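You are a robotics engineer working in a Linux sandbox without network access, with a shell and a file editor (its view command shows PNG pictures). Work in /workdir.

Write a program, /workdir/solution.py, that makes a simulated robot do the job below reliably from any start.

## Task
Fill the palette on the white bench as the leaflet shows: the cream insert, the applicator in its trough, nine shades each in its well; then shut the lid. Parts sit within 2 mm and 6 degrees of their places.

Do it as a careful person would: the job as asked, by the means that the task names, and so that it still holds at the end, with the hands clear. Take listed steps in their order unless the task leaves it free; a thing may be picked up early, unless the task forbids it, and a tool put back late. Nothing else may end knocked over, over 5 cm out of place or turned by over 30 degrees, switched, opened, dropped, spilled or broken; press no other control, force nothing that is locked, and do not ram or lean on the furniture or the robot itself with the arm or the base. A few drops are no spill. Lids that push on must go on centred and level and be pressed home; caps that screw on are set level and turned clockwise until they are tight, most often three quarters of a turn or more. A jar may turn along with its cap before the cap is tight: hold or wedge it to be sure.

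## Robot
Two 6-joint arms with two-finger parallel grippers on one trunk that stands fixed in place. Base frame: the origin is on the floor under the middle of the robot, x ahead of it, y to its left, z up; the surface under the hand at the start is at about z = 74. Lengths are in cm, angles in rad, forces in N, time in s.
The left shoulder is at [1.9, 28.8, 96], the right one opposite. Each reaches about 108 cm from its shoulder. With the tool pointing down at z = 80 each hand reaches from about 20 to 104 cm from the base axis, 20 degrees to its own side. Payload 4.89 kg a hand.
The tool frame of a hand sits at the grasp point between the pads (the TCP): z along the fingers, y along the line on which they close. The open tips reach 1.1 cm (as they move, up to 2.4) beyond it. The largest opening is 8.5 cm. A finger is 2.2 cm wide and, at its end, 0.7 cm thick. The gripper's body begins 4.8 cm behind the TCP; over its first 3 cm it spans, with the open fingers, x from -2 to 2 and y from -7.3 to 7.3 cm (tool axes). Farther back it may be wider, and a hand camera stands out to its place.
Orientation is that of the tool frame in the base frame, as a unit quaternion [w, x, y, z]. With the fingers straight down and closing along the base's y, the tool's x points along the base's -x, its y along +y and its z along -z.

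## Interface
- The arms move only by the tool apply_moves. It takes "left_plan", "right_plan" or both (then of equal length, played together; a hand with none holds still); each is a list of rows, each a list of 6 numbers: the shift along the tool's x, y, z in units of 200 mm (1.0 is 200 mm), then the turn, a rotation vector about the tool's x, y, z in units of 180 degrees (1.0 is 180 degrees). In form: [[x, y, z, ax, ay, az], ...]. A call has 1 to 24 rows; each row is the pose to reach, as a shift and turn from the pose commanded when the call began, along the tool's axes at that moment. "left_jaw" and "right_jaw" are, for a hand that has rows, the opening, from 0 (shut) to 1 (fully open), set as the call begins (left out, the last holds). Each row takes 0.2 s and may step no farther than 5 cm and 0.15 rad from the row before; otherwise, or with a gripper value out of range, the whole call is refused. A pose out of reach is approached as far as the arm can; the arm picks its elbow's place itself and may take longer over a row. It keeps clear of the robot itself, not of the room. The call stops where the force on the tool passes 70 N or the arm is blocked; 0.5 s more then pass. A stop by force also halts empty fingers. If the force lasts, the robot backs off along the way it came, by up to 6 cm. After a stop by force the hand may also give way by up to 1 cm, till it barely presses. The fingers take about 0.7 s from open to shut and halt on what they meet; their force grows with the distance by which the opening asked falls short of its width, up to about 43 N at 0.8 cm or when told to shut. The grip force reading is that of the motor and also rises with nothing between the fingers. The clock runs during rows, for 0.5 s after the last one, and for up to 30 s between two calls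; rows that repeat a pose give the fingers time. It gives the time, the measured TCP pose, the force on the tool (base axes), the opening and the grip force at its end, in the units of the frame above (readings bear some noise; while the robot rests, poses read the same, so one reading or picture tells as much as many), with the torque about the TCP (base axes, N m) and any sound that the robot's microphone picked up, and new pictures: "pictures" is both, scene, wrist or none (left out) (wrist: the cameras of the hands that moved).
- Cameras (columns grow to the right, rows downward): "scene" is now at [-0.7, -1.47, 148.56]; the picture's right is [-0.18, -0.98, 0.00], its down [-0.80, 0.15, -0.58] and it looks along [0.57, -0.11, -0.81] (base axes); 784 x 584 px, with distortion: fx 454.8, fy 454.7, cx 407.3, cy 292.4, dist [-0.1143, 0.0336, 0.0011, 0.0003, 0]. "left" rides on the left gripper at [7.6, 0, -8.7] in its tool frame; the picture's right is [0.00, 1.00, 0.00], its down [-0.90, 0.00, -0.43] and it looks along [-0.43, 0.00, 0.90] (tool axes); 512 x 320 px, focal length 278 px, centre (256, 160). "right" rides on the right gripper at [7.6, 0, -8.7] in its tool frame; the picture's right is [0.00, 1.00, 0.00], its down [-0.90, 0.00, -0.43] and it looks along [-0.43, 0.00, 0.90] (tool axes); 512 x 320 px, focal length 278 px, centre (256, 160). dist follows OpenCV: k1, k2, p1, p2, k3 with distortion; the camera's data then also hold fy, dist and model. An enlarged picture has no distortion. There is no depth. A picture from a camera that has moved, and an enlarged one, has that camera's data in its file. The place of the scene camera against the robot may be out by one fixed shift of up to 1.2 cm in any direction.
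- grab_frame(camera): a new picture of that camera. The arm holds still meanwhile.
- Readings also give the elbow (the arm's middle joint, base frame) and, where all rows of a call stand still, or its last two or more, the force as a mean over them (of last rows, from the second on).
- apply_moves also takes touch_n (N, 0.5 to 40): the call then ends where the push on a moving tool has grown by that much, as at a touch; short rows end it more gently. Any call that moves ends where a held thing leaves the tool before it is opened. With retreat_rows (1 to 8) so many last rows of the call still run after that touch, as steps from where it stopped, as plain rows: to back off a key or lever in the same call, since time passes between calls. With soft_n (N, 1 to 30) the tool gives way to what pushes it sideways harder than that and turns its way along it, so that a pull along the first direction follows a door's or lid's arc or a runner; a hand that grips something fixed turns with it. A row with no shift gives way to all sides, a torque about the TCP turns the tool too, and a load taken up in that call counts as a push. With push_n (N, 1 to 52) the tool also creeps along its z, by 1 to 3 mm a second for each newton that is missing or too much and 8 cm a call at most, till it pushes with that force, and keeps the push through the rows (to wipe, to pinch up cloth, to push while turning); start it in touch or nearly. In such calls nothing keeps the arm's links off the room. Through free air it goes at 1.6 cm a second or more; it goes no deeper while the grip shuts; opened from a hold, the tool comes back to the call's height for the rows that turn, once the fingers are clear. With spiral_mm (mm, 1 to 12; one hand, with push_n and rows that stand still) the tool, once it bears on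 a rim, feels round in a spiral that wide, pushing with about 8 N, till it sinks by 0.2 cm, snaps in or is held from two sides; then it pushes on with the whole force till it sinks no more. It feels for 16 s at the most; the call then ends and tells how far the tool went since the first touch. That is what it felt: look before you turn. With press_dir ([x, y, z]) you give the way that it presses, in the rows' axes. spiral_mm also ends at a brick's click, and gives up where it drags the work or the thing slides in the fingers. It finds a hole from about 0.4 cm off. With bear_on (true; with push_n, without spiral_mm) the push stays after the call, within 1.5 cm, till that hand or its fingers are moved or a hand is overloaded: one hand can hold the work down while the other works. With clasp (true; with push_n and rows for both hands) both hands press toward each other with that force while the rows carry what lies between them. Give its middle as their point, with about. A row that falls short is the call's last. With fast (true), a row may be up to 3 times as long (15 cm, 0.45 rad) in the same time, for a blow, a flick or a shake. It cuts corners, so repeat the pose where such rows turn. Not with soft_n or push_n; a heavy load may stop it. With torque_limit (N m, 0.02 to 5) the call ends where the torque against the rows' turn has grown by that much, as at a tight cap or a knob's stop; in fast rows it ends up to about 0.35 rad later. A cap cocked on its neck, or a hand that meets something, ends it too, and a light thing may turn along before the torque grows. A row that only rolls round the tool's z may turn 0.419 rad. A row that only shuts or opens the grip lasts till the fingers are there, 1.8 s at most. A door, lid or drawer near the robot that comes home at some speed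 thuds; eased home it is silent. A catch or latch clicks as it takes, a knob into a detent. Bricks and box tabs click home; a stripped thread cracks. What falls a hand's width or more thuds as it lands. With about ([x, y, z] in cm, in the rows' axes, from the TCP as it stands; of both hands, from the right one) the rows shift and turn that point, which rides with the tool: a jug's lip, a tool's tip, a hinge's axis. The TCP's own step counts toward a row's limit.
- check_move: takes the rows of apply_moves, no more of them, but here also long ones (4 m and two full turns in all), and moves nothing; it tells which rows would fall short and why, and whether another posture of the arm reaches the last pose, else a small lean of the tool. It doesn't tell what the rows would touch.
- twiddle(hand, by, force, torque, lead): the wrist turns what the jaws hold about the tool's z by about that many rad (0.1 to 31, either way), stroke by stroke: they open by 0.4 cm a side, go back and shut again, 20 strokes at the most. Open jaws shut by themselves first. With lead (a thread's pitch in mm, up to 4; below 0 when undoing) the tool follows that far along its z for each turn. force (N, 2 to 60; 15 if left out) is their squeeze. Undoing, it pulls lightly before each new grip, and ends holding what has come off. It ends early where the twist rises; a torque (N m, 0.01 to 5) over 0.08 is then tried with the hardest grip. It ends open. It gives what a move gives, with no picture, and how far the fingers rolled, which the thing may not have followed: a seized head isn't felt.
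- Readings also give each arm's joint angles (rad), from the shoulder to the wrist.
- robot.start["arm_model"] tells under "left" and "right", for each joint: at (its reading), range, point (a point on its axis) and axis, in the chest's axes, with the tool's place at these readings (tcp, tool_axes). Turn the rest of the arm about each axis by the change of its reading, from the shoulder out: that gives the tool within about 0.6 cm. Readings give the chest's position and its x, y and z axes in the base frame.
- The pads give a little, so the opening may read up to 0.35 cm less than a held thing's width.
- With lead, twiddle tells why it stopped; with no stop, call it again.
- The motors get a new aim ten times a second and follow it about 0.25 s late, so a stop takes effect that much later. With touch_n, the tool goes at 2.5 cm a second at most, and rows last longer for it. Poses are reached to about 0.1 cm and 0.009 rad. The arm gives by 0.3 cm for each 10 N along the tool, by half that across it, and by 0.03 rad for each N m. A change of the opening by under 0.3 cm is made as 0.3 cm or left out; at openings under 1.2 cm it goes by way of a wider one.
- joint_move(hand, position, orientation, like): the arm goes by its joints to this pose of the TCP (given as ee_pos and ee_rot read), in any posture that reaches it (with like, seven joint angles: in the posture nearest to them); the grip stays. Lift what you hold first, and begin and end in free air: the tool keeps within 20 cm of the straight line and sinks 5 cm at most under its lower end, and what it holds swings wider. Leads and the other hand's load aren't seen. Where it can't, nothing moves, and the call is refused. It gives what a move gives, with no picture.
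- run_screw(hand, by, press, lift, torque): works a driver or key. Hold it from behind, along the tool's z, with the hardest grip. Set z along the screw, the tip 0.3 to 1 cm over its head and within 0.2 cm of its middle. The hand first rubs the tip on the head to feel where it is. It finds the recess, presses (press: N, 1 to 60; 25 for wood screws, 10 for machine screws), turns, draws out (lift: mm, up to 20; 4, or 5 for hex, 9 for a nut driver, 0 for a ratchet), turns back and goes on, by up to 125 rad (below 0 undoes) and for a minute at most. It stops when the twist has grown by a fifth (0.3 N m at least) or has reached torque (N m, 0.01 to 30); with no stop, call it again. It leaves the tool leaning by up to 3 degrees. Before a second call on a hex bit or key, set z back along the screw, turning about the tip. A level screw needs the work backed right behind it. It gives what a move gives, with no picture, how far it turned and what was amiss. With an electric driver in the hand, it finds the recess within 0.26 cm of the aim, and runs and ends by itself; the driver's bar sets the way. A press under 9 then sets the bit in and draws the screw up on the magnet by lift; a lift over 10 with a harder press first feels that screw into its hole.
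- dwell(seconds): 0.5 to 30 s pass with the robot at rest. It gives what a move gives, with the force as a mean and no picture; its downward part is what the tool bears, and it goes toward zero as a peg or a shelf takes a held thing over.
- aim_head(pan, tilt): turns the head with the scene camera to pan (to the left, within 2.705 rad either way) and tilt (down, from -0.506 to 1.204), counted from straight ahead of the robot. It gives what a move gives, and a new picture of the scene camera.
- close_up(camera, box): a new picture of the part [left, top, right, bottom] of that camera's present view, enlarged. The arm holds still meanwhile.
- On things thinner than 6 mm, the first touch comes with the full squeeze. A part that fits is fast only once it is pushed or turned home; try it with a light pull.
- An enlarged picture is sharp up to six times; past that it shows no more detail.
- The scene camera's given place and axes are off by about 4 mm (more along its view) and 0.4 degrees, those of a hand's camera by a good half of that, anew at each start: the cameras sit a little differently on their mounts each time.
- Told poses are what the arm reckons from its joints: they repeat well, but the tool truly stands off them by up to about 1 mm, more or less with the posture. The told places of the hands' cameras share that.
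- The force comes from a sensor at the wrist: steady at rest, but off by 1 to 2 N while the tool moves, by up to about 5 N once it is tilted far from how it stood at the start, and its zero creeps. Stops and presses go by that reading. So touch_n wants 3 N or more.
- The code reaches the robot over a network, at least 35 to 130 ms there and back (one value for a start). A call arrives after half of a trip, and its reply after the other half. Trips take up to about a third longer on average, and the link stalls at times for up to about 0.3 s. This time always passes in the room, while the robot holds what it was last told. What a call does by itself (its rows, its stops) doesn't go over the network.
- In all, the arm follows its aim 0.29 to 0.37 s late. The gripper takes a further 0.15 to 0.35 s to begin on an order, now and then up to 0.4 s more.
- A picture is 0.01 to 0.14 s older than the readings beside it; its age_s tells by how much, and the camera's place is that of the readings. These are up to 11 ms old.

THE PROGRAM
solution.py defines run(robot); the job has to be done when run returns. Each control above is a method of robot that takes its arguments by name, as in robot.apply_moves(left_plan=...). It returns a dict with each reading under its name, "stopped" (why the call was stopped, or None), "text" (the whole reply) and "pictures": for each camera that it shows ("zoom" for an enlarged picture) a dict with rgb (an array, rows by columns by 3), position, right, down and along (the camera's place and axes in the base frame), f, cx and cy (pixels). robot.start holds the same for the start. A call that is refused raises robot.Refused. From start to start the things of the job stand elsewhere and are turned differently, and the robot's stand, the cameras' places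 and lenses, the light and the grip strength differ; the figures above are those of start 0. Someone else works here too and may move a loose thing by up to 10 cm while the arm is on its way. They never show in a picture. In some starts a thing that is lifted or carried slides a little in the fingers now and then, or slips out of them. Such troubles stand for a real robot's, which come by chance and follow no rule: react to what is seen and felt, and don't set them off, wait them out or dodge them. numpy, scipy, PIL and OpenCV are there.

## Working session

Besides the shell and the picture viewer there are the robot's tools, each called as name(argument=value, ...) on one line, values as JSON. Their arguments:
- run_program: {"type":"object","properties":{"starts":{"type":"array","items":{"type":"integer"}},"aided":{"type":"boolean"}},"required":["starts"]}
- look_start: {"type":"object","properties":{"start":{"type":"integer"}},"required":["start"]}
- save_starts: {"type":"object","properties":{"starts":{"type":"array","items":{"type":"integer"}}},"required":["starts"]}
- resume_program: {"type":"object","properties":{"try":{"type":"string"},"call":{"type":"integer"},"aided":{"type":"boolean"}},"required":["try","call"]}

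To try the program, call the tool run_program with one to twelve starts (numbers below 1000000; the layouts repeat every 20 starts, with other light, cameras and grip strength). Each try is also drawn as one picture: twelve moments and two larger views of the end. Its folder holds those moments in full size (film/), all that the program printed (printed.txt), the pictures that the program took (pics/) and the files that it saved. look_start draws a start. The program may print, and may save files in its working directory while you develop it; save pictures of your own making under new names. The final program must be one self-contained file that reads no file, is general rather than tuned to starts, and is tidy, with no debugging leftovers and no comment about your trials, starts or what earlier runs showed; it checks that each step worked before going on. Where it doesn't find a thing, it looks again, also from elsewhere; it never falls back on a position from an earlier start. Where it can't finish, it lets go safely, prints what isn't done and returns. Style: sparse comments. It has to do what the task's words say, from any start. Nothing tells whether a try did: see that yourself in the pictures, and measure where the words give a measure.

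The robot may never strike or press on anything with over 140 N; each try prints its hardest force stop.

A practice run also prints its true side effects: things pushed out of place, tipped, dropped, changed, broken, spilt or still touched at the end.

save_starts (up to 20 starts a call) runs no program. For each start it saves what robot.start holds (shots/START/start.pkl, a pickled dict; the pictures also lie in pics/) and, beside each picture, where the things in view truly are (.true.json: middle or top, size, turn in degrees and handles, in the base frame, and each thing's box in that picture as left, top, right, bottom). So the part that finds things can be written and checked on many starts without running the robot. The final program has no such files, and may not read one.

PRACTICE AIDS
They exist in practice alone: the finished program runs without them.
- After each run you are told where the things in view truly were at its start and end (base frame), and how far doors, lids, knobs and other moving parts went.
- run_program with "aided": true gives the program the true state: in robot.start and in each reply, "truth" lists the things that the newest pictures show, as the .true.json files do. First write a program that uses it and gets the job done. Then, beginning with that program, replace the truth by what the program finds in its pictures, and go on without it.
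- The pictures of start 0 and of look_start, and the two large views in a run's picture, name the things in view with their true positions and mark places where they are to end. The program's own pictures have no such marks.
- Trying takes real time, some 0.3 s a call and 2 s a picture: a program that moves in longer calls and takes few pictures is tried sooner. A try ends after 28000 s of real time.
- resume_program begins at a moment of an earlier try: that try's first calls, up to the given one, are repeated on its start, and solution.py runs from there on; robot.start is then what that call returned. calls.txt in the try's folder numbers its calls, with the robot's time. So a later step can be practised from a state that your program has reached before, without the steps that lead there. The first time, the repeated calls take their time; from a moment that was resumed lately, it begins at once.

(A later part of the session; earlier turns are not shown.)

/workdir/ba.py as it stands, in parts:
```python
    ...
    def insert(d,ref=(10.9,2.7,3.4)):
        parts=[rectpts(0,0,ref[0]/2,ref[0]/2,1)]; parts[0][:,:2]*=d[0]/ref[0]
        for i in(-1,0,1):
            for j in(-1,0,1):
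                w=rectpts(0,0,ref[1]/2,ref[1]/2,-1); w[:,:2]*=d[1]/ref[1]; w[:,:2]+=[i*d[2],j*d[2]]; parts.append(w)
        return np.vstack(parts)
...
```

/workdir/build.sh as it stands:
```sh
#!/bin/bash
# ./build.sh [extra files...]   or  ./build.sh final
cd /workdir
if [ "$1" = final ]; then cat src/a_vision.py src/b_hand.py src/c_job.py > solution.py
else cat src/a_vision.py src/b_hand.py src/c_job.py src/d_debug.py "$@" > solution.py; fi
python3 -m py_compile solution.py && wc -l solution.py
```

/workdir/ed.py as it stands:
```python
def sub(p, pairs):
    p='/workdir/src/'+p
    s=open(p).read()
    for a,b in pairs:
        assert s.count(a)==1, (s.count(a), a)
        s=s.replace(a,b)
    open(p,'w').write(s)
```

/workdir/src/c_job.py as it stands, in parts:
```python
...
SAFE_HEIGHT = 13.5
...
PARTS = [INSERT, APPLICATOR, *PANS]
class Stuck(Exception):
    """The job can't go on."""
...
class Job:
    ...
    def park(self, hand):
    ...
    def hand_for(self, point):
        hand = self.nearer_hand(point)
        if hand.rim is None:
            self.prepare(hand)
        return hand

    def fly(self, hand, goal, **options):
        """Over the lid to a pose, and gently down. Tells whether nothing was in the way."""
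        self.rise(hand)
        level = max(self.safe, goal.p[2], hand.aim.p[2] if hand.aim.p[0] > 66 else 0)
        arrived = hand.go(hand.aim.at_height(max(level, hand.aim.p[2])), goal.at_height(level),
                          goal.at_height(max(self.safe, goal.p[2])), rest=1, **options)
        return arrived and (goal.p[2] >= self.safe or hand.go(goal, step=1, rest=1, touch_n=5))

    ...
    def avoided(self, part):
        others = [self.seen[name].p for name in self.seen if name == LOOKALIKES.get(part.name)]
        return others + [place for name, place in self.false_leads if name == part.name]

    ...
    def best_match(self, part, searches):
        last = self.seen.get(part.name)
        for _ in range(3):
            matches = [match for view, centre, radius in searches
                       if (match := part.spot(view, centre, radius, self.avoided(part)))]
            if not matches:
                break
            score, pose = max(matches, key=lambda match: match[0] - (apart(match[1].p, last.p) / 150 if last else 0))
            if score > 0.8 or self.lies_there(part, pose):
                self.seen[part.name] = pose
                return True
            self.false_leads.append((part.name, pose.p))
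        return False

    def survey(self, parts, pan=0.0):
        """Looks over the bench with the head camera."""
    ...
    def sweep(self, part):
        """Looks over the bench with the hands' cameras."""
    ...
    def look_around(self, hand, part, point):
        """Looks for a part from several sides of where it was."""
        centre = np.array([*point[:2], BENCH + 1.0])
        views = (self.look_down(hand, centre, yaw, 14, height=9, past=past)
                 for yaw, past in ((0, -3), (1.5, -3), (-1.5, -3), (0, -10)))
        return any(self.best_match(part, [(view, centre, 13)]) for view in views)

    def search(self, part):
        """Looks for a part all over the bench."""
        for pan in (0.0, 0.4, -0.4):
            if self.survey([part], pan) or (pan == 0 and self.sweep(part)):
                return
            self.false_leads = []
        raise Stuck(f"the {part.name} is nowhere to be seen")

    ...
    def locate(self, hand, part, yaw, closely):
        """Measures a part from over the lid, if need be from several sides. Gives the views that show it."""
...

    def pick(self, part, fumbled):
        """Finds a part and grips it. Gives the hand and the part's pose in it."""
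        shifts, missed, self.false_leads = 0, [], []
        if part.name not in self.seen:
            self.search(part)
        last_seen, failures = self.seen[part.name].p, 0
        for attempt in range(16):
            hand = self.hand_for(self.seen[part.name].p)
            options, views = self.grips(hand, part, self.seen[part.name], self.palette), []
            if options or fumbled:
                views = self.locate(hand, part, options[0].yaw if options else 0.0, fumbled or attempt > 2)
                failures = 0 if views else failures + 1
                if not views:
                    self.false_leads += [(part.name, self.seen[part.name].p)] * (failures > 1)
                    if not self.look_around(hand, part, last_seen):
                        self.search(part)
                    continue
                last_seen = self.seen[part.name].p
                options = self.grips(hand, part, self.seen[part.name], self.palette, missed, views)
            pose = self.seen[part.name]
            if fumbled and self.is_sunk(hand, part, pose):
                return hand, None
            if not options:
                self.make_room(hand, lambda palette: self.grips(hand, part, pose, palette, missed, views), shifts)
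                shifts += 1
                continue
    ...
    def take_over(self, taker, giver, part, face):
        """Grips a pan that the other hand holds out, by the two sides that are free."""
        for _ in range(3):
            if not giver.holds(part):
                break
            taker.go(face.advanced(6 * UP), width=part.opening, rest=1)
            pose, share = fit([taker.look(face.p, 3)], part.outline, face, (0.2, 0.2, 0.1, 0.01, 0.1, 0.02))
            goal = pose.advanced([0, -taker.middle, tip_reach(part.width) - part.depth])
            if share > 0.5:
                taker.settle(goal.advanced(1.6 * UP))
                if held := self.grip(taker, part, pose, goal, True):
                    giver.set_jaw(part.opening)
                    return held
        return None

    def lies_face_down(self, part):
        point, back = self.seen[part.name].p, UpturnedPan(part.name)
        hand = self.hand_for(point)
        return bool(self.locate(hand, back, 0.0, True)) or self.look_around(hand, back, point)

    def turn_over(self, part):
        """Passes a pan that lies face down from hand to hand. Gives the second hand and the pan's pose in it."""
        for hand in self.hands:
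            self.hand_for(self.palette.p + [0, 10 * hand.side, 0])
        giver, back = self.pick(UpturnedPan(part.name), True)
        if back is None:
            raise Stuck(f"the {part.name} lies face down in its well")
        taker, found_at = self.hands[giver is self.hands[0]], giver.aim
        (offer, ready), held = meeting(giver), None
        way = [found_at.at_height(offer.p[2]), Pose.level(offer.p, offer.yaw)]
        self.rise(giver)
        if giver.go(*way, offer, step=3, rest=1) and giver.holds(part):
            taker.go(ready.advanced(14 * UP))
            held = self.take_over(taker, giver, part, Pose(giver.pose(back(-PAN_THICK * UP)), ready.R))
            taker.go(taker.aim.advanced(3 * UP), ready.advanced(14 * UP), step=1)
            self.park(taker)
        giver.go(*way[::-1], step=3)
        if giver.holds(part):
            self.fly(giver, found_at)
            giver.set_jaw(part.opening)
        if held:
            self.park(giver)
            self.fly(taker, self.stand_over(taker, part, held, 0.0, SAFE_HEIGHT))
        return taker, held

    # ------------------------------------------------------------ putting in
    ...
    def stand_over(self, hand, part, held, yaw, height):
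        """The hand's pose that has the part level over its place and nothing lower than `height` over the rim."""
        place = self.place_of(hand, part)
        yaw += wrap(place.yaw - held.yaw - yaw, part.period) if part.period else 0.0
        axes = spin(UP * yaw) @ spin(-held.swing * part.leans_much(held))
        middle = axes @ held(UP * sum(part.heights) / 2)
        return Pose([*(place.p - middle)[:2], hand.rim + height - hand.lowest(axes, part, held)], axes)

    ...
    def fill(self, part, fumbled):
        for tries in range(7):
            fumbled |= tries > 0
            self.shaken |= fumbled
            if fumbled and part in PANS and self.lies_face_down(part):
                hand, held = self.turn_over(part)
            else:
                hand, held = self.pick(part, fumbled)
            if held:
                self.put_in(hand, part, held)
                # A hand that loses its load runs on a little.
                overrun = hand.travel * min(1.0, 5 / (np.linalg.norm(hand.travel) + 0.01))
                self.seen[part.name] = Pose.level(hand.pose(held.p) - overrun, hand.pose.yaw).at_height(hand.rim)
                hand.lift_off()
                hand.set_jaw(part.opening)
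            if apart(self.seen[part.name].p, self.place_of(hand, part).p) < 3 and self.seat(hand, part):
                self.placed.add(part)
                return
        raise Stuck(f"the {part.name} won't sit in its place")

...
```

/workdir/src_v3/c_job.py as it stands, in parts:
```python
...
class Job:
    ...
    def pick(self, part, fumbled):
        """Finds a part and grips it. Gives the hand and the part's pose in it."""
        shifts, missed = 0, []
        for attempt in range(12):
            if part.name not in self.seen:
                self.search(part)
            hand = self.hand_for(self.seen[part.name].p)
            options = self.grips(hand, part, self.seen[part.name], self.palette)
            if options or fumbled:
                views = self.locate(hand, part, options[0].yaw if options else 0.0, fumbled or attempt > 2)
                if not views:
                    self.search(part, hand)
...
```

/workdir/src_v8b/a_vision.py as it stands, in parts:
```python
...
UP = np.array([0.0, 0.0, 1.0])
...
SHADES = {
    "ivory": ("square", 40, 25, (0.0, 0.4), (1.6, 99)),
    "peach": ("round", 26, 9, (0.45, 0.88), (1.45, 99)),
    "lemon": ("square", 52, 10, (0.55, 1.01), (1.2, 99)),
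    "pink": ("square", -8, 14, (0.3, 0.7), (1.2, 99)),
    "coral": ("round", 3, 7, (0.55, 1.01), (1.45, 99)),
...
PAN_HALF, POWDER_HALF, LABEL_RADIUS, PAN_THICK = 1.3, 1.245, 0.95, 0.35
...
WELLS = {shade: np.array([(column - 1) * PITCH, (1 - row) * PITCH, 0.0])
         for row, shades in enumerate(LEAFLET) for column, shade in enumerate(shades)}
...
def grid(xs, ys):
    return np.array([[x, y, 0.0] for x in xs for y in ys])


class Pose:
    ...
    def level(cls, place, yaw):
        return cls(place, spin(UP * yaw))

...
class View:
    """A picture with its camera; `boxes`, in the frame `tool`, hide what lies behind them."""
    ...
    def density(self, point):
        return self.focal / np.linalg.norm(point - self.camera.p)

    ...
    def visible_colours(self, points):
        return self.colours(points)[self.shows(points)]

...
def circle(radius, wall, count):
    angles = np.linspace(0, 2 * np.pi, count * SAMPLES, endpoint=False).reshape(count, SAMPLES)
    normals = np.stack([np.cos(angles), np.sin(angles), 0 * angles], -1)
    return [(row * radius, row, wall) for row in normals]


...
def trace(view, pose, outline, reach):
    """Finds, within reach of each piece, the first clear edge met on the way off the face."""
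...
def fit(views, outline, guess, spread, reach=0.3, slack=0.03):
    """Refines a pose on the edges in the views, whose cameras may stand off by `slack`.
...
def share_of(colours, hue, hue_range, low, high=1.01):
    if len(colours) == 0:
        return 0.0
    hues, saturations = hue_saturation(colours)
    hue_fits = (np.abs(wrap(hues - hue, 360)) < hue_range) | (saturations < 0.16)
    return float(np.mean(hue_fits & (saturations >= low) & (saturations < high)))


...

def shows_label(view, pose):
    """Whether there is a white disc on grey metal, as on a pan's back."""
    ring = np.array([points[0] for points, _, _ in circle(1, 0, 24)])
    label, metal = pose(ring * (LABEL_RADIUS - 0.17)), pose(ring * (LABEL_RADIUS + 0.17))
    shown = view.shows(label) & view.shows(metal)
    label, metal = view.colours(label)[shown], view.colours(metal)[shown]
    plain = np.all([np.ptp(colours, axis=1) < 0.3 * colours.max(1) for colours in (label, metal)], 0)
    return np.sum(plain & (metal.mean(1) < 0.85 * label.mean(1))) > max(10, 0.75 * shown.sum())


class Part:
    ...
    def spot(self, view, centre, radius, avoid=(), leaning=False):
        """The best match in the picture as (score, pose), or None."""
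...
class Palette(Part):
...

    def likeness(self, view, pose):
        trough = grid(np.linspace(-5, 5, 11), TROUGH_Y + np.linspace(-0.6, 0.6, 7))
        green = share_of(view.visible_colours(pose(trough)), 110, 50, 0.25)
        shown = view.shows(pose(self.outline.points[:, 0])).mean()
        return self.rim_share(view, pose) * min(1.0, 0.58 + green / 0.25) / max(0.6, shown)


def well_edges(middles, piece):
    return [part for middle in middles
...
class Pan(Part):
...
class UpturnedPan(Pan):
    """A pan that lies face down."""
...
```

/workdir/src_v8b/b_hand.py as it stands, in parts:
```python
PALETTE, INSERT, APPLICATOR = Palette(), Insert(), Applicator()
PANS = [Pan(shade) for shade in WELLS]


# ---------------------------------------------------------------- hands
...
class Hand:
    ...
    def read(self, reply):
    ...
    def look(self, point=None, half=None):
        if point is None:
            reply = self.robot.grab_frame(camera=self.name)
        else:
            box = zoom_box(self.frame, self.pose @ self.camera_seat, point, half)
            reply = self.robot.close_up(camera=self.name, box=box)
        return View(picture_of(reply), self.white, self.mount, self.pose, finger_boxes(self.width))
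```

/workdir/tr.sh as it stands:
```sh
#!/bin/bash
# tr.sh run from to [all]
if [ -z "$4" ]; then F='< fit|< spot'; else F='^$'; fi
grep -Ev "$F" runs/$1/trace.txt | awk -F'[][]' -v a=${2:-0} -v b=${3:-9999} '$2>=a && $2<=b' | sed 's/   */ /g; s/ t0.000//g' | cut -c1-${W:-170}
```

resume_program(try="060_start134", call=195, aided=true)

```text
start 134: the program ran to its end; ended at 349 s after 2 calls; force stops 1, the hardest at 70 N; side effects: none; picture: runs/061_start134/film.png
truly, at the start (base frame, cm): papaya palette middle [38.5, -11.6, 74.6], turned -160.0 degrees; nine well insert middle [51.6, -39.6, 75.4], turned -93.0 degrees; square ivory matte pan middle [39.0, 24.7, 75.5], turned -91.0 degrees; round peach metallic pan middle [42.2, -39.2, 75.5], turned -93.0 degrees; square lemon shimmer pan middle [36.5, -32.1, 75.5], turned -93.0 degrees; square pink metallic pan middle [44.8, 11.0, 75.5], turned -91.0 degrees; round coral red matte pan middle [38.9, 17.9, 75.5], turned -91.0 degrees; square marigold satin pan middle [35.9, -45.7, 75.5], turned -93.0 degrees; square lilac matte pan middle [45.0, 24.6, 75.5], turned -91.0 degrees; round berry glitter pan middle [42.5, -32.4, 75.5], turned -93.0 degrees; round cocoa satin pan middle [38.8, 11.1, 75.5], turned -91.0 degrees; sponge applicator middle [54.6, 17.6, 75.6], turned 179.0 degrees; square lagoon matte pan middle [41.9, -46.0, 75.5], turned -93.0 degrees; round cobalt metallic pan middle [36.2, -38.9, 75.5], turned -93.0 degrees; right eyeshadow tray middle [45.8, -39.4, 74.6], turned -93.0 degrees; papaya palette lid middle [42.9, -23.8, 79.7], turned to 140.0 degrees (shut 0.0, open 140.0)
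truly, at the end (base frame, cm): papaya palette middle [38.5, -11.6, 74.6], turned -160.0 degrees; nine well insert middle [38.9, -12.5, 74.9], turned -160.0 degrees; square ivory matte pan middle [43.2, -14.6, 74.9], turned -70.0 degrees; round peach metallic pan middle [40.0, -15.6, 75.1], turned -73.0 degrees; square lemon shimmer pan middle [36.5, -32.1, 75.5], turned -93.0 degrees; square pink metallic pan middle [44.8, 11.0, 75.5], turned -91.0 degrees; round coral red matte pan middle [38.9, 17.9, 75.5], turned -91.0 degrees; square marigold satin pan middle [35.9, -45.7, 75.5], turned -93.0 degrees; square lilac matte pan middle [45.0, 24.6, 75.5], turned -91.0 degrees; round cocoa satin pan middle [38.8, 11.1, 75.5], turned -91.0 degrees; sponge applicator middle [36.5, -6.3, 74.7], turned 110.0 degrees; papaya palette lid middle [42.9, -23.8, 79.7], turned to 140.0 degrees (shut 0.0, open 140.0); round cobalt metallic pan middle [36.2, -38.9, 75.5], turned -93.0 degrees; right eyeshadow tray middle [45.8, -39.4, 74.6], turned -93.0 degrees; square lagoon matte pan middle [41.9, -46.0, 75.5], turned -93.0 degrees; square fern shimmer pan middle [44.9, 17.8, 75.5], turned -91.0 degrees
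truly, parts that move: papaya palette lid turns from 0 (shut) to 140 (open) degrees: 140 at the start, 140 to 140 on the way, 140 at the end
{'right_ee_pos': [40.03, -15.7, 77.53], 'right_ee_rot': [0.001, -0.167, 0.986, 0.0], 'right_contact_force': [0.0, -0.2, -0.3], 'right_wrist_torque': [0.02, 0.0, -0.01], 'right_gripper_width': 2.57, 'right_grip_force': 16.1, 'right_elbow': [17.8, -37.1, 136.52]}
clock: 347.6
left_ee_pos: [54.97, 44.94, 114.17]
left_ee_rot: [0.003, -0.002, 1.0, 0.001]
left_contact_force: [-0.3, -1.1, -0.2]
left_mean force: [-0.42, -0.76, -1.3]
left_wrist_torque: [0.16, -0.03, 0.01]
left_gripper_width: 3.4
left_grip_force: 0.1
left_joint angles: [-0.337, -0.051, 0.0, 1.625, 1.581, 1.571, -0.333]
left_elbow: [4.21, 40.59, 138.39]
right_ee_pos: [40.01, -15.7, 77.52]
right_ee_rot: [0.001, -0.167, 0.986, 0.0]
right_contact_force: [-0.7, 0.2, 0.1]
right_mean force: [-0.91, -0.88, 4.07]
right_wrist_torque: [-0.04, -0.1, 0.0]
right_gripper_width: 2.75
right_grip_force: 0.0
right_joint angles: [0.34, 0.305, 0.0, 2.358, 2.665, 1.571, 0.005]
right_elbow: [17.8, -37.1, 136.52]
right joints allow a turn about the tool's z of: [2.967, -2.967]
chest position: [-0.02, -0.02, 96.0]
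chest axes: [[1.0, 0.0, 0.0002], [0.0, 1.0, 0.0001], [-0.0002, -0.0001, 1.0]]
head pan, tilt: [0.0, 0.92]
stops so far: 1, the hardest at 70 N
stopped in row 3 (right hand): the force on the tool passed its limit at 70 N (the readings are from after the stop); the commanded pose is now the measured one
clock: 348.7
left_ee_pos: [54.99, 44.95, 114.14]
left_ee_rot: [0.003, -0.002, 1.0, 0.001]
left_contact_force: [-0.8, -0.5, -0.3]
left_mean force: [-0.75, -0.35, -0.41]
left_wrist_torque: [0.08, -0.12, 0.01]
left_gripper_width: 3.4
left_grip_force: 0.1
left_joint angles: [-0.337, -0.051, 0.0, 1.627, 1.581, 1.571, -0.333]
left_elbow: [4.21, 40.59, 138.39]
right_ee_pos: [40.03, -15.7, 77.54]
right_ee_rot: [0.001, -0.167, 0.986, 0.0]
right_contact_force: [-1.2, -0.2, 0.0]
right_mean force: [-0.92, -0.36, 0.02]
right_wrist_torque: [0.03, -0.17, -0.01]
right_gripper_width: 2.75
right_grip_force: 0.1
right_joint angles: [0.34, 0.305, 0.0, 2.358, 2.663, 1.571, 0.005]
right_elbow: [17.8, -37.1, 136.52]
chest position: [-0.0, -0.01, 96.0]
chest axes: [[1.0, 0.0, 0.0], [0.0, 1.0, 0.0], [0.0, 0.0, 1.0]]
head pan, tilt: [0.0, 0.92]
stops so far: 1, the hardest at 70 N
```

```bash
cd /workdir && cat > solution.py <<'EOF'
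def run(robot):
    r = robot.apply_moves(right_plan=[[0, 0, -0.06 / 20, 0, 0, 0]] * 3)
    print(r['right_ee_pos'], r['right_contact_force'])
    r = robot.apply_moves(right_plan=[[0] * 6] * 3, right_jaw=2.68 / 8.5, pictures="wrist")
    print(r['right_ee_pos'], r['right_contact_force'], r['stopped'], r['right_gripper_width'], [l for l in r['text'].splitlines() if 'right_mean' in l])
    r = robot.close_up(camera='right', box=[176, 110, 336, 210])
EOF
```

```text
(no output)
```

resume_program(try="060_start134", call=195, aided=true)

```text
start 134: the program ran to its end; ended at 350 s after 3 calls; force stops 0; side effects: pp peach is still touched; picture: runs/062_start134/film.png
truly, at the start (base frame, cm): papaya palette middle [38.5, -11.6, 74.6], turned -160.0 degrees; nine well insert middle [51.6, -39.6, 75.4], turned -93.0 degrees; square ivory matte pan middle [39.0, 24.7, 75.5], turned -91.0 degrees; round peach metallic pan middle [42.2, -39.2, 75.5], turned -93.0 degrees; square lemon shimmer pan middle [36.5, -32.1, 75.5], turned -93.0 degrees; square pink metallic pan middle [44.8, 11.0, 75.5], turned -91.0 degrees; round coral red matte pan middle [38.9, 17.9, 75.5], turned -91.0 degrees; square marigold satin pan middle [35.9, -45.7, 75.5], turned -93.0 degrees; square lilac matte pan middle [45.0, 24.6, 75.5], turned -91.0 degrees; round berry glitter pan middle [42.5, -32.4, 75.5], turned -93.0 degrees; round cocoa satin pan middle [38.8, 11.1, 75.5], turned -91.0 degrees; sponge applicator middle [54.6, 17.6, 75.6], turned 179.0 degrees; square lagoon matte pan middle [41.9, -46.0, 75.5], turned -93.0 degrees; round cobalt metallic pan middle [36.2, -38.9, 75.5], turned -93.0 degrees; right eyeshadow tray middle [45.8,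 -39.4, 74.6], turned -93.0 degrees; papaya palette lid middle [42.9, -23.8, 79.7], turned to 140.0 degrees (shut 0.0, open 140.0)
truly, at the end (base frame, cm): papaya palette middle [38.5, -11.6, 74.6], turned -160.0 degrees; nine well insert middle [38.9, -12.5, 74.9], turned -160.0 degrees; square ivory matte pan middle [43.2, -14.6, 74.9], turned -70.0 degrees; round peach metallic pan middle [40.0, -15.6, 75.1], turned -73.0 degrees; square lemon shimmer pan middle [36.5, -32.1, 75.5], turned -93.0 degrees; square pink metallic pan middle [44.8, 11.0, 75.5], turned -91.0 degrees; round coral red matte pan middle [38.9, 17.9, 75.5], turned -91.0 degrees; square marigold satin pan middle [35.9, -45.7, 75.5], turned -93.0 degrees; square lilac matte pan middle [45.0, 24.6, 75.5], turned -91.0 degrees; round cocoa satin pan middle [38.8, 11.1, 75.5], turned -91.0 degrees; sponge applicator middle [36.5, -6.3, 74.7], turned 110.0 degrees; papaya palette lid middle [42.9, -23.8, 79.7], turned to 140.0 degrees (shut 0.0, open 140.0); round cobalt metallic pan middle [36.2, -38.9, 75.5], turned -93.0 degrees; right eyeshadow tray middle [45.8, -39.4, 74.6], turned -93.0 degrees; square lagoon matte pan middle [41.9, -46.0, 75.5], turned -93.0 degrees; square fern shimmer pan middle [44.9, 17.8, 75.5], turned -91.0 degrees
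truly, parts that move: papaya palette lid turns from 0 (shut) to 140 (open) degrees: 140 at the start, 140 to 140 on the way, 140 at the end
[40.03, -15.68, 77.63] [-0.1, -0.2, -0.4]
[40.02, -15.68, 77.64] [-0.6, -0.6, 0.2] None 2.65 ['right_mean force: [-0.35, -0.21, 0.02]']
```

```bash
cd /workdir && cat > st_tips.py <<'EOF'
import glob, re, numpy as np
rows=[]
for d in sorted(glob.glob('runs/05[0-46-9]_*')+glob.glob('runs/060_*')+glob.glob('runs/04[5-9]_*')):
    try: L=open(d+'/trace.txt').read().splitlines()
    except: continue
    last=None
    for l in L:
        m=re.search(r'AIM \w+ (\w+) \[(.*?)\] tips (\S+)',l)
        if m: last=(m.group(1),float(m.group(3)),np.abs(np.array(m.group(2).split(),float)).max())
        m=re.search(r'is_seated \w+ (\w+) .*-> (\w+)',l)
        if m and last and last[0]==m.group(1):
            if last[1]<0.5: rows.append((last[1],last[2],m.group(2)=='True'))
            last=None
r=np.array(rows,float); print(len(r))
for a,b in ((-1,0.0),(0,0.025),(0.025,0.045),(0.045,0.065),(0.065,0.085),(0.085,0.12),(0.12,0.5)):
    s=r[(r[:,0]>=a)&(r[:,0]<b)]; print(a,b,len(s), s[:,2].mean().round(3) if len(s) else '')
EOF
python3 st_tips.py
```

```text
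0Traceback (most recent call last):
  File "/workdir/st_tips.py", line 16, in <module>
    s=r[(r[:,0]>=a)&(r[:,0]<b)]; print(a,b,len(s), s[:,2].mean().round(3) if len(s) else '')
         ~^^^^^
IndexError: too many indices for array: array is 1-dimensional, but 2 were indexed
```

```bash
cd /workdir && sed -i 's/AIM \\w+ (\\w+) \\\[(.\*?)\\\] tips (\\S+)/AIM +\\w+ (\\w+) \\[(.*?)\\] tips (\\S+)/; s/is_seated \\w+/is_seated +\\w+/' st_tips.py && python3 st_tips.py
```

```text
314
-1 0.0 1 1.0
0 0.025 38 1.0
0.025 0.045 75 0.92
0.045 0.065 108 0.935
0.065 0.085 71 0.915
0.085 0.12 12 0.917
0.12 0.5 9 0.667
```

```bash
cd /workdir && cat > /tmp/e.py <<'EOF'
import sys; sys.path.insert(0,'/workdir')
from ed import sub
sub('a_vision.py', [
('''    def likeness(self, view, pose):
        colours = view.visible_colours(pose(grid(*[np.linspace(-0.65, 0.65, 5)] * 2)))
        if len(colours) < 10:
            return 0.0
        colour = np.median(colours, 0)
        if not share_of(colour[None], self.hue, self.hue_range, *self.saturation):
            return 0.0
''','''    def powder(self, view, pose):
        """The colour that shows there if it is this shade's, else None."""
        colours = view.visible_colours(pose(grid(*[np.linspace(-0.65, 0.65, 5)] * 2)))
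        if len(colours) < 10:
            return None
        colour = np.median(colours, 0)
        return colour if share_of(colour[None], self.hue, self.hue_range, *self.saturation) else None

    def likeness(self, view, pose):
        colour = self.powder(view, pose)
        if colour is None:
            return 0.0
'''),
('''    def likeness(self, view, pose):
        return float(shows_label(view, pose))
''','''    def likeness(self, view, pose):
        if not shows_label(view, pose):
            return 0.0
        # The trays' posts are round and plain too, but bear no print.
        margin = view.colours(pose(RING * (LABEL_RADIUS - 0.17))).mean(1)
        middle = view.colours(pose(grid(*[np.linspace(-0.4, 0.4, 11)] * 2))).mean(1)
        return float(np.percentile(middle, 10) < 0.85 * np.percentile(margin, 30))
'''),
('''def shows_label(view, pose):
    """Whether there is a white disc on grey metal, as on a pan's back."""
    ring = np.array([points[0] for points, _, _ in circle(1, 0, 24)])
    label, metal = pose(ring * (LABEL_RADIUS - 0.17)), pose(ring * (LABEL_RADIUS + 0.17))
''','''RING = np.array([points[0] for points, _, _ in circle(1, 0, 24)])


def shows_label(view, pose):
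    """Whether there is a white disc on grey metal, as on a pan's back."""
    label, metal = pose(RING * (LABEL_RADIUS - 0.17)), pose(RING * (LABEL_RADIUS + 0.17))
'''),
])
sub('c_job.py', [
("        shifts, missed, self.false_leads = 0, [], []\n", "        shifts, missed = 0, []\n"),
('''                    if not self.look_around(hand, part, last_seen):
                        self.search(part)
                    continue
''','''                    if handed := self.track_down(hand, part, last_seen):
                        return handed
                    continue
'''),
('''    def pick(self, part, fumbled):
''','''    def track_down(self, hand, part, point):
        """Finds a part that isn't where it was. If it had to be turned over, gives what `pick` gives."""
        if self.look_around(hand, part, point):
            return None
        back = UpturnedPan(part.name) if part in PANS else None
        if back and (self.locate(hand, back, 0.0, True) or self.look_around(hand, back, point)):
            return self.turn_over(part, back)
        return self.search(part)

    def pick(self, part, fumbled):
'''),
('''            pose, share = fit([taker.look(face.p, 3)], part.outline, face, (0.2, 0.2, 0.1, 0.01, 0.1, 0.02))
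''','''            view = taker.look(face.p, 3)
            if part.powder(view, face) is None:
                self.false_leads.append((part.name, self.seen[part.name].p))
                break
            pose, share = fit([view], part.outline, face, (0.2, 0.2, 0.1, 0.01, 0.1, 0.02))
'''),
('''    def lies_face_down(self, part):
        point, back = self.seen[part.name].p, UpturnedPan(part.name)
        hand = self.hand_for(point)
        return bool(self.locate(hand, back, 0.0, True)) or self.look_around(hand, back, point)

    def turn_over(self, part):
        """Passes a pan that lies face down from hand to hand. Gives the second hand and the pan's pose in it."""
''','''    def turn_over(self, part, back):
        """Passes a pan that lies face down from hand to hand; one of another shade is laid back."""
'''),
('''        giver, back = self.pick(UpturnedPan(part.name), True)
        if back is None:
            raise Stuck(f"the {part.name} lies face down in its well")
''','''        giver, offered = self.pick(back, True)
        if offered is None:
            raise Stuck(f"the {part.name} lies face down in its well")
'''),
("Pose(giver.pose(back(-PAN_THICK * UP)), ready.R))", "Pose(giver.pose(offered(-PAN_THICK * UP)), ready.R))"),
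('''        if held:
            self.park(giver)
            self.fly(taker, self.stand_over(taker, part, held, 0.0, SAFE_HEIGHT))
        return taker, held
''','''        if held is None:
            return None
        self.park(giver)
        self.fly(taker, self.stand_over(taker, part, held, 0.0, SAFE_HEIGHT))
        return taker, held
'''),
('''            self.shaken |= fumbled
            if fumbled and part in PANS and self.lies_face_down(part):
                hand, held = self.turn_over(part)
            else:
                hand, held = self.pick(part, fumbled)
''','''            self.shaken |= fumbled
            self.false_leads = []
            hand, held = self.pick(part, fumbled)
'''),
])
sub('d_debug.py', [("lies_face_down","track_down")])
EOF
python3 /tmp/e.py && ./build.sh && cat exp/flip.py; ls runs | grep "^05[345]"; cat sm.py | head -50
```

```text
1720 solution.py

# ======== drop injection (face down)
_put = Job.put_in; _flipped = set(); RNG = []
def _fput(self, hand, part, held):
    if not RNG: RNG.append(np.random.default_rng(int(self.robot.start['left_ee_pos'][0] * 1000) + SEED))
    rng = RNG[0]
    if part in _flipped or part.name not in FLIPS: return _put(self, hand, part, held)
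    _flipped.add(part)
    giver, taker, at = hand, self.hands[hand is self.hands[0]], hand.aim
    offer, ready = meeting(giver); way = [at.at_height(110), Pose.level(offer.p, offer.yaw)]
    self.rise(giver); giver.go(*way, offer, step=3, rest=1); taker.go(ready.advanced(14 * UP))
    h = self.take_over(taker, giver, UpturnedPan(part.name), Pose(giver.pose(held(-PAN_THICK * UP)), ready.R))
    taker.go(taker.aim.advanced(3 * UP), ready.advanced(14 * UP), step=1); self.park(taker); giver.go(*way[::-1]); self.park(giver)
    boxes = hand_boxes(3.4)
    for _ in range(50):
        t = rng.uniform(0.15, 1.0)
        spot = Pose.level(at.p * (1 - t) + t * self.place_of(hand, part).p + np.r_[rng.normal(0, 1.5, 2), 0], rng.uniform(-1, 1)).at_height(78.3)
        if lid_gap(self.palette, [spot, spot.moved(3 * UP), spot.moved(6 * UP)], boxes) > 1: break
    self.fly(taker, spot); taker.set_jaw(3.4); self.park(taker)
    for o in self.robot.grab_frame(camera='scene').get('truth', []): TRUE[o['name']] = o
    o = true_of(part); c = np.array(o['centre'])
    note('DROP', part.name, '0/0', 'at', c, 'tilt', o.get('tilt'), 'pal', self.palette.local(c)[:2].round(1), 'hand', spot)
    self.fly(hand, spot.at_height(self.safe)); hand.travel = np.zeros(3)
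Job.put_in = _fput
_fill = Job.fill
def _f1(self, part, fumbled):
    if part.name == STOP: raise Stuck('test over')
    _fill(self, part, fumbled)
Job.fill = _f1
SEED, FLIPS, STOP = 1, ('ivory', 'peach'), 'lemon'
053_start0
054_start0
055_start100
055_start101
055_start104
055_start106
055_start108
055_start111
"""summary of tries: sm.py 014"""
import sys,glob,re,os
for d in sorted(glob.glob('runs/'+sys.argv[1]+'*'),key=lambda s:int(s.split('start')[-1])):
    if not os.path.exists(d+'/trace.txt'): continue
    out=[];cur=''
    for l in open(d+'/trace.txt'):
        c=l[1:l.index(']')] if l.startswith('[') else '?'
        if m:=re.search(r'> fill\s+(\w+)',l): out.append(' '+m[1][:4]+':')
        elif ' END ' in l or 'BEFORE LID' in l and 0: out.append('\n      '+l.split(']',1)[1].strip())
        elif m:=re.search(r'DROP \w+ \S+ at \[.* (\S+) *\] tilt (\S+) pal \[ *(\S+) +(\S+) *\]',l): out.append('<z%s t%s %s,%s @%s>'%(m[1],m[2],m[3],m[4],c))
        elif '> shove' in l: out.append('P')
        elif '> roll' in l: out.append('R')
        elif '> slide_home' in l: out.append('L')
        elif '> make_room' in l: out.append('D')
        elif '> search' in l: out.append('S')
        elif '> look_around' in l: out.append('A')
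        elif '> sweep' in l: out.append('W')
        elif '> lies_there' in l: out.append('l')
        elif '> go_over' in l: out.append(' OVER:')
        elif '> swing' in l: out.append(' LID:')
        elif '> turn_over' in l: out.append('T')
        elif '< take_over' in l: out.append('h' if 'None' not in l else 'H!')
        elif ' pinch ' in l: out.append('p')
        elif '< grip' in l: out.append('g' if 'None' not in l else 'G!')
        elif '< is_seated' in l: out.append('+' if 'True' in l else '-')
        elif '< check' in l and 'None' in l: out.append('?')
        elif '< press_lid' in l: out.append('+' if 'True' in l else '-')
        elif '< find_place' in l and 'None' in l: out.append('f')
        elif '< touch_front' in l and 'None' in l and ' 0.00 ' in l: out.append('t')
        elif 'left the tool' in l: out.append('[LOST@%s]'%c)
        elif 'out of reach' in l: out.append('o')
        elif '!!' in l: out.append('{%s@%s}'%(l.split('!!')[1].strip()[:38],c))
        elif m:=re.search(r'in_hand.*<(\S+) \S+ (\S+) y\S+ t(\S+)> -> <(\S+) \S+ (\S+) y\S+ t(\S+)>',l):
            if abs(float(m[2])-float(m[5]))>0.08: out.append('(z%+.2f@%s)'%(float(m[5])-float(m[2]),c))
    print(d[5:],''.join(out))
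```

```bash
cd /workdir && cat > t_back.py <<'EOF'
import sys, pickle, re, glob, cv2, numpy as np
src=open('src/a_vision.py').read()+open('src/b_hand.py').read()
exec(src)
def load(run):
    return pickle.load(open(f'{run}/views.pkl','rb'))
def view(e):
    pic=dict(e['pic'], rgb=cv2.imdecode(e['pic']['rgb'],1))
    return View(pic,e['white'],e['mount'],e['tool'] and Pose(*e['tool']),e['boxes'])
def ratio(v,pose):
    margin = v.colours(pose(RING * (LABEL_RADIUS - 0.17))).mean(1)
    middle = v.colours(pose(grid(*[np.linspace(-0.4, 0.4, 11)] * 2))).mean(1)
    return np.percentile(middle, 10)/np.percentile(margin, 30)
class Old(UpturnedPan):
    def likeness(self,v,pose): return float(shows_label(v,pose))
if __name__=='__main__':
  for run in sys.argv[1:]:
    L=load(run); T=open(run+'/trace.txt').read()
    out=[]
    for m in re.finditer(r'< spot +(\w+) V(\d+) \[(.*?)\] (\S+) .*?(True|False)? -> \((\S+) <(\S+) (\S+) (\S+) y(\S+)',T):
        name,n=m[1],int(m[2])
        if name not in SHADES: continue
        v=view(L[n]); c=np.array(m[3].split(),float)
        p=Pose.level([float(m[7]),float(m[8]),float(m[9])],np.radians(float(m[10].rstrip('>'))))
        if Pan(name).powder(v,p) is not None and not shows_label(v,p): continue
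        r=Old(name).spot(v,c,float(m[4]),(),m[5]=='True')
        if r: out.append('%s V%d d%.0f %.2f'%(name[:3],n,v.density(r[1].p),ratio(v,r[1])))
    print(run,' | '.join(out),flush=True)
EOF
timeout 570 python3 t_back.py runs/055_start10{0,1,4,6,8} runs/055_start111 runs/060_start109 runs/060_start113
```

```text
runs/055_start100 ivo V49 d29 0.27 | ivo V49 d29 0.29 | ivo V50 d28 0.25 | ivo V50 d28 0.34 | ivo V51 d27 0.30 | ivo V51 d27 0.27 | ivo V52 d28 0.31 | ivo V52 d28 0.29 | ivo V53 d28 0.38 | ivo V53 d28 0.36 | ivo V54 d28 0.34 | ivo V54 d28 0.31 | pea V73 d28 0.72 | pea V73 d28 0.73 | pea V74 d27 0.78 | pea V74 d27 0.76 | pea V75 d27 0.75 | pea V76 d27 0.74 | pea V76 d27 0.73 | pea V77 d27 0.79 | pea V77 d27 0.75 | pea V78 d27 0.72
runs/055_start101 ivo V43 d27 0.68 | ivo V43 d27 0.68 | ivo V44 d27 0.67 | ivo V44 d27 0.66 | ivo V45 d27 0.68 | ivo V45 d27 0.68 | ivo V46 d27 0.69 | ivo V46 d27 0.69 | ivo V47 d27 0.69 | ivo V47 d27 0.65 | ivo V48 d27 0.64 | ivo V48 d27 0.65 | pea V70 d27 0.69 | pea V70 d27 0.66 | pea V71 d27 0.65 | pea V71 d27 0.64 | pea V72 d28 0.66 | pea V72 d28 0.66 | pea V73 d27 0.65 | pea V73 d27 0.68 | pea V74 d27 0.69 | pea V74 d27 0.68 | pea V75 d27 0.70 | pea V75 d28 0.66 | pea V77 d28 0.62 | pea V77 d28 0.64 | pea V78 d27 0.65 | pea V78 d27 0.66 | pea V79 d27 0.68 | pea V79 d27 0.67 | pea V81 d28 0.66 | pea V81 d28 0.65 | pea V82 d27 0.69 | pea V82 d27 0.66 | pea V83 d27 0.63 | pea V83 d27 0.65 | pea V85 d28 0.67 | pea V85 d28 0.68 | pea V86 d27 0.69 | pea V86 d27 0.63 | pea V87 d27 0.67 | pea V87 d27 0.65 | pea V89 d27 0.64 | pea V89 d27 0.64 | pea V90 d27 0.69 | pea V90 d27 0.67 | pea V91 d27 0.67 | pea V91 d27 0.65 | pea V94 d26 0.64 | pea V94 d26 0.65 | pea V95 d28 0.63 | pea V95 d28 0.62 | pea V96 d29 0.65 | pea V96 d29 0.60
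runs/055_start104 ivo V45 d28 0.58 | ivo V45 d28 0.57 | ivo V46 d28 0.56 | ivo V46 d28 0.53 | ivo V47 d28 0.58 | ivo V47 d28 0.60 | ivo V48 d28 0.63 | ivo V48 d28 0.59 | ivo V51 d28 0.62 | ivo V51 d28 0.59 | ivo V52 d28 0.64 | ivo V52 d28 0.64 | ivo V55 d28 0.60 | ivo V55 d28 0.60 | ivo V56 d28 0.63 | ivo V56 d28 0.58 | ivo V57 d28 0.63 | ivo V57 d28 0.62 | pea V78 d27 0.74 | pea V78 d27 0.75 | pea V79 d27 0.73 | pea V79 d27 0.73 | pea V80 d27 0.74 | pea V80 d27 0.72 | pea V81 d27 0.72 | pea V81 d27 0.78 | pea V82 d27 0.73 | pea V82 d27 0.73 | pea V83 d27 0.70 | pea V83 d27 0.70
runs/055_start106 pea V74 d27 0.62 | pea V74 d27 0.62 | pea V75 d27 0.57 | pea V75 d27 0.59 | pea V76 d27 0.55 | pea V76 d27 0.53 | pea V77 d27 0.56 | pea V77 d27 0.57 | pea V78 d27 0.52 | pea V78 d27 0.53 | pea V79 d27 0.58 | pea V79 d27 0.59
runs/055_start108 ivo V45 d28 0.79 | ivo V45 d28 0.79 | ivo V46 d28 0.80 | ivo V46 d28 0.77 | ivo V47 d28 0.75 | ivo V47 d28 0.74 | ivo V48 d28 0.79 | ivo V48 d28 0.79 | ivo V49 d28 0.81 | ivo V49 d28 0.81 | ivo V50 d28 0.79 | ivo V50 d28 0.76 | ivo V53 d26 0.71 | ivo V53 d26 0.71 | ivo V54 d27 0.75 | ivo V54 d27 0.77 | ivo V55 d30 0.71 | ivo V55 d30 0.72 | ivo V56 d28 0.78 | ivo V56 d28 0.80 | ivo V57 d28 0.76 | ivo V57 d28 0.81 | ivo V58 d28 0.73 | ivo V58 d28 0.74
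runs/055_start111 ivo V59 d28 0.69 | ivo V59 d28 0.71 | ivo V60 d27 0.73 | ivo V60 d27 0.74 | ivo V61 d27 0.73 | ivo V61 d27 0.72 | ivo V62 d27 0.73 | ivo V62 d27 0.71 | ivo V63 d27 0.72 | ivo V63 d27 0.72 | ivo V64 d27 0.69 | ivo V64 d28 0.73 | ivo V67 d25 0.68 | ivo V67 d25 0.72 | ivo V70 d28 0.73 | ivo V70 d28 0.75 | ivo V71 d28 0.75 | ivo V71 d28 0.74 | ivo V72 d28 0.70 | ivo V72 d28 0.73 | pea V93 d28 0.65 | pea V93 d28 0.65 | pea V94 d27 0.66 | pea V94 d28 0.65 | pea V95 d27 0.65 | pea V95 d27 0.62 | pea V96 d27 0.65 | pea V96 d27 0.62 | pea V97 d27 0.62 | pea V97 d27 0.68 | pea V98 d27 0.63 | pea V98 d27 0.65 | pea V100 d28 0.58 | pea V100 d28 0.59 | pea V101 d27 0.66 | pea V101 d27 0.65 | pea V102 d27 0.65 | pea V102 d27 0.64
runs/060_start109 mar V131 d10 0.70 | mar V134 d28 0.71 | mar V134 d28 0.70 | mar V135 d28 0.71 | mar V135 d28 0.71 | mar V136 d28 0.69 | mar V136 d28 0.69 | mar V142 d28 0.68 | mar V142 d28 0.68 | mar V143 d28 0.70 | mar V143 d28 0.70 | mar V144 d28 0.70 | mar V144 d28 0.70 | mar V145 d28 0.71 | mar V145 d28 0.69 | mar V146 d28 0.73 | mar V146 d28 0.73 | mar V147 d28 0.69 | mar V147 d28 0.67
runs/060_start113 coc V145 d27 1.01 | coc V145 d27 1.02 | coc V148 d28 1.00 | coc V148 d28 1.01 | coc V152 d28 1.01 | coc V158 d28 1.03 | coc V158 d28 1.00 | coc V160 d28 1.01 | coc V160 d28 1.02 | coc V167 d28 1.02 | coc V167 d28 1.02 | coc V169 d28 1.00 | coc V169 d28 1.01 | coc V173 d28 1.01 | coc V179 d28 0.99 | coc V181 d28 1.01 | coc V181 d28 1.01 | coc V185 d28 1.00 | coc V185 d28 0.99 | coc V192 d28 1.00 | coc V192 d28 1.01 | coc V197 d28 1.00 | coc V197 d28 1.01 | coc V199 d28 0.99 | coc V199 d28 1.01 | coc V206 d28 1.01 | coc V206 d28 1.02 | coc V210 d28 0.99 | coc V210 d28 1.00 | coc V212 d28 1.01 | coc V212 d28 1.00
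```

```bash
cd /workdir && cat > /tmp/e.py <<'EOF'
import sys; sys.path.insert(0,'/workdir')
from ed import sub
sub('a_vision.py', [("< 0.85 * np.percentile(margin, 30))", "< 0.9 * np.percentile(margin, 30))")])
sub('b_hand.py', [("PANS = [Pan(shade) for shade in WELLS]\n", "PANS = [Pan(shade) for shade in WELLS]\nBACKS = {pan: UpturnedPan(pan.name) for pan in PANS}\n")])
sub('c_job.py', [
("[place for name, place in self.false_leads if name == part.name]", "[place for sought, place in self.false_leads if sought is part]"),
("            self.false_leads.append((part.name, pose.p))", "            self.false_leads.append((part, pose.p))"),
("self.false_leads += [(part.name, self.seen[part.name].p)] * (failures > 1)", "self.false_leads += [(part, self.seen[part.name].p)] * (failures > 1)"),
("                self.false_leads.append((part.name, self.seen[part.name].p))", "                self.false_leads.append((BACKS[part], self.seen[part.name].p))"),
('''        for pan in (0.0, 0.4, -0.4):
            if self.survey([part], pan) or (pan == 0 and self.sweep(part)):
                return
''','''        sides = [part, BACKS[part]] if part in BACKS else [part]
        for pan in (0.0, 0.4, -0.4):
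            if any(self.survey([side], pan) or (pan == 0 and self.sweep(side)) for side in sides):
                return
'''),
('''        back = UpturnedPan(part.name) if part in PANS else None
''','''        back = BACKS.get(part)
'''),
("            return self.turn_over(part, back)\n", "            return self.turn_over(part)\n"),
("    def turn_over(self, part, back):", "    def turn_over(self, part):"),
("        giver, offered = self.pick(back, True)", "        giver, offered = self.pick(BACKS[part], True)"),
])
EOF
python3 /tmp/e.py && cat > exp/resume.py <<'EOF'

# ======== resume injection
_jinit = Job.__init__
def _ji(self, robot):
    _jinit(self, robot); self.placed = set(PARTS[:DONE])
Job.__init__ = _ji
_survey = Job.survey
def _sv(self, parts, pan=0.0):
    r = _survey(self, [p for p in parts if p not in self.placed], pan)
    if len(parts) > 3:
        for name, xy in KNOWN.items(): self.seen[name] = Pose.level([*xy, 75.5], 0)
    return r
Job.survey = _sv
EOF
printf 'DONE, KNOWN = 7, {"marigold": (58, -25)}\n' > /tmp/k.py && ./build.sh exp/resume.py /tmp/k.py && sed -n '/def track_down/,/def pick/p' src/c_job.py
```

```text
1736 solution.py
    def track_down(self, hand, part, point):
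        """Finds a part that isn't where it was. If it had to be turned over, gives what `pick` gives."""
        if self.look_around(hand, part, point):
            return None
        back = BACKS.get(part)
        if back and (self.locate(hand, back, 0.0, True) or self.look_around(hand, back, point)):
            return self.turn_over(part)
        return self.search(part)

    def pick(self, part, fumbled):
```

```bash
cd /workdir && printf 'DONE, KNOWN = 7, {"marigold": (62, -18)}\n' > /tmp/k.py && ./build.sh exp/resume.py /tmp/k.py
```

```text
1736 solution.py
```

resume_program(try="060_start109", call=498, aided=true)

```text
start 109: the program ran to its end; ended at 1747 s after 422 calls; force stops 0; side effects: none; picture: runs/063_start109/film.png
truly, at the start (base frame, cm): papaya palette middle [52.7, -10.1, 74.6], turned -13.0 degrees; nine well insert middle [62.1, -35.3, 75.4], turned -92.0 degrees; square ivory matte pan middle [45.5, 22.1, 75.5], turned -88.0 degrees; round peach metallic pan middle [52.7, -35.0, 75.5], turned -92.0 degrees; square lemon shimmer pan middle [46.9, -28.1, 75.5], turned -92.0 degrees; square pink metallic pan middle [52.0, 8.8, 75.5], turned -88.0 degrees; round coral red matte pan middle [45.7, 15.3, 75.5], turned -88.0 degrees; square marigold satin pan middle [46.5, -41.7, 75.5], turned -92.0 degrees; square lilac matte pan middle [51.5, 22.4, 75.5], turned -88.0 degrees; round berry glitter pan middle [52.9, -28.2, 75.5], turned -92.0 degrees; round cocoa satin pan middle [46.0, 8.5, 75.5], turned -88.0 degrees; sponge applicator middle [61.4, 15.9, 75.6], turned -178.0 degrees; papaya palette lid middle [55.5, 2.5, 79.7], turned to 140.0 degrees (shut 0.0, open 140.0); square fern shimmer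 pan middle [51.7, 15.6, 75.5], turned -88.0 degrees; left eyeshadow tray middle [55.3, 15.7, 74.8], turned -88.0 degrees; square lagoon matte pan middle [52.5, -41.8, 75.5], turned -92.0 degrees
truly, at the end (base frame, cm): papaya palette middle [53.2, -13.0, 74.6], turned -10.0 degrees; nine well insert middle [53.4, -11.9, 74.9], turned -100.0 degrees; square ivory matte pan middle [50.7, -8.0, 74.9], turned -100.0 degrees; round peach metallic pan middle [54.0, -8.6, 74.9], turned -100.0 degrees; square lemon shimmer pan middle [57.3, -9.2, 74.9], turned -99.0 degrees; square pink metallic pan middle [50.0, -11.4, 74.9], turned -10.0 degrees; round coral red matte pan middle [53.4, -11.9, 74.9], turned -100.0 degrees; square marigold satin pan middle [56.8, -12.5, 74.9], turned -100.0 degrees; square lilac matte pan middle [49.5, -14.6, 74.9], turned -100.0 degrees; round berry glitter pan middle [52.8, -15.2, 74.9], turned -64.0 degrees; round cocoa satin pan middle [56.2, -15.8, 74.9], turned -100.0 degrees; sponge applicator middle [52.2, -18.7, 74.7], turned -100.0 degrees; square lagoon matte pan middle [52.6, -42.4, 75.5], turned -92.0 degrees; round cobalt metallic pan middle [46.7, -35.4, 75.5], turned -89.0 degrees; right eyeshadow tray middle [56.4, -35.7, 74.6], turned -92.0 degrees
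truly, parts that move: papaya palette lid turns from 0 (shut) to 140 (open) degrees: 140 at the start, -0 to 140 on the way, -0 at the end
```

```bash
cd /workdir && python3 sm.py 063; W=130 ./tr.sh 063_start109 0 500 | grep -E "> |take_over|< grip" | grep -v "find_place\|check\|measure\|seated\|in_hand\|perch\|feel_to\|jaw\|route\|put_in" | head -70; printf 'DONE, KNOWN = 10, {"cocoa": (52, 26)}\n' > /tmp/k.py && ./build.sh exp/resume.py /tmp/k.py
```

```text
063_start109 ll mari:AlAlTgH!AASlg+ lila:g+ berr:SWATggh+ coco:g+ OVER:++++++++-+++ LID:{heard: click@408}+
      END inse 0.07 appl 0.04 ivor 0.08 peac 0.03 lemo 0.02 pink 0.04 cora 0.07 mari 0.09 lila 0.14 berr 0.11 coco 0.12 pal [53.2, -13.0] -10.0
[2] > survey (palette marigold lilac berry cocoa) 0.00
[9] > lies_there marigold <50.00 -34.60 75.40 y82.5>
[15] < lies_there -> False
[15] > lies_there marigold <84.00 -21.70 75.40 y67.5>
[21] < lies_there -> False
[21] < survey -> False
[21] > fill marigold False
[21] > prepare right
[26] < touch_front right 0.00 -> 75.19
[36] < prepare -> None
[36] > locate right marigold 0.00 False
[44] < locate -> ()
[44] > track_down right marigold [ 62. -18. 75.5]
[44] > look_around right marigold [ 62. -18. 75.5]
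[51] > lies_there marigold <56.10 -19.70 75.00 y82.5>
[57] < lies_there -> False
[59] < look_around -> False
[59] > locate right marigold 0.00 True
[65] < locate -> ()
[65] > look_around right marigold [ 62. -18. 75.5]
[67] > lies_there marigold <54.60 -27.00 75.00 y22.5>
[71] < lies_there -> True
[71] < look_around -> True
[71] > turn_over marigold
[72] > prepare left
[77] < touch_front left 0.00 -> 75.12
[87] < prepare -> None
[88] > locate right marigold 0.39 True
[94] < locate -> (V39 V40 V41)
[101] < grip right marigold <54.66 -27.03 74.76 y85.5 t0.004> <54.75 -25.93 76.61 y85.5> True -> <-1.07 0.10 -1.98 y-1.7 t0.005>
[106] > take_over left right marigold <53.05 2.02 108.94 y-31.5 t1.571>
[108] < take_over -> None
[114] < turn_over -> None
[114] < track_down -> None
[114] > locate right marigold -0.08 False
[124] < locate -> ()
[124] > track_down right marigold [ 62. -18. 75.5]
[124] > look_around right marigold [ 62. -18. 75.5]
[133] < look_around -> False
[133] > locate right marigold 0.00 True
[139] < locate -> ()
[139] > look_around right marigold [ 62. -18. 75.5]
[148] < look_around -> False
[148] > search marigold
[148] > survey (marigold) 0.00
[153] > lies_there marigold <49.30 -34.60 75.40 y82.5>
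[157] < lies_there -> True
[157] < survey -> True
[157] < search -> None
[157] < track_down -> None
[157] > locate right marigold -0.13 False
[159] < locate -> (V66)
[166] < grip right marigold <49.22 -35.35 74.97 y73.8 t0.102> <49.86 -35.64 76.82 y-16.2> True -> <-0.61 0.08 -1.85 y-0.2 t0.126>
[189] < fill -> None
[189] > fill lilac False
[190] > locate left lilac 0.00 False
[192] < locate -> (V75)
[199] < grip left lilac <51.66 22.40 75.57 y2.0> <51.66 22.40 77.42 y2.0> True -> <-0.01 0.03 -1.87 y-0.2 t0.009>
[236] < fill -> None
[236] > fill berry False
[236] > search berry
[236] > survey (berry) 0.00
[241] < survey -> False
[241] > sweep berry
[266] < sweep -> False
[266] > survey (berry) 0.00
[271] < survey -> True
[271] < search -> None
[271] > locate right berry 0.00 False
[279] < locate -> ()
1736 solution.py
```

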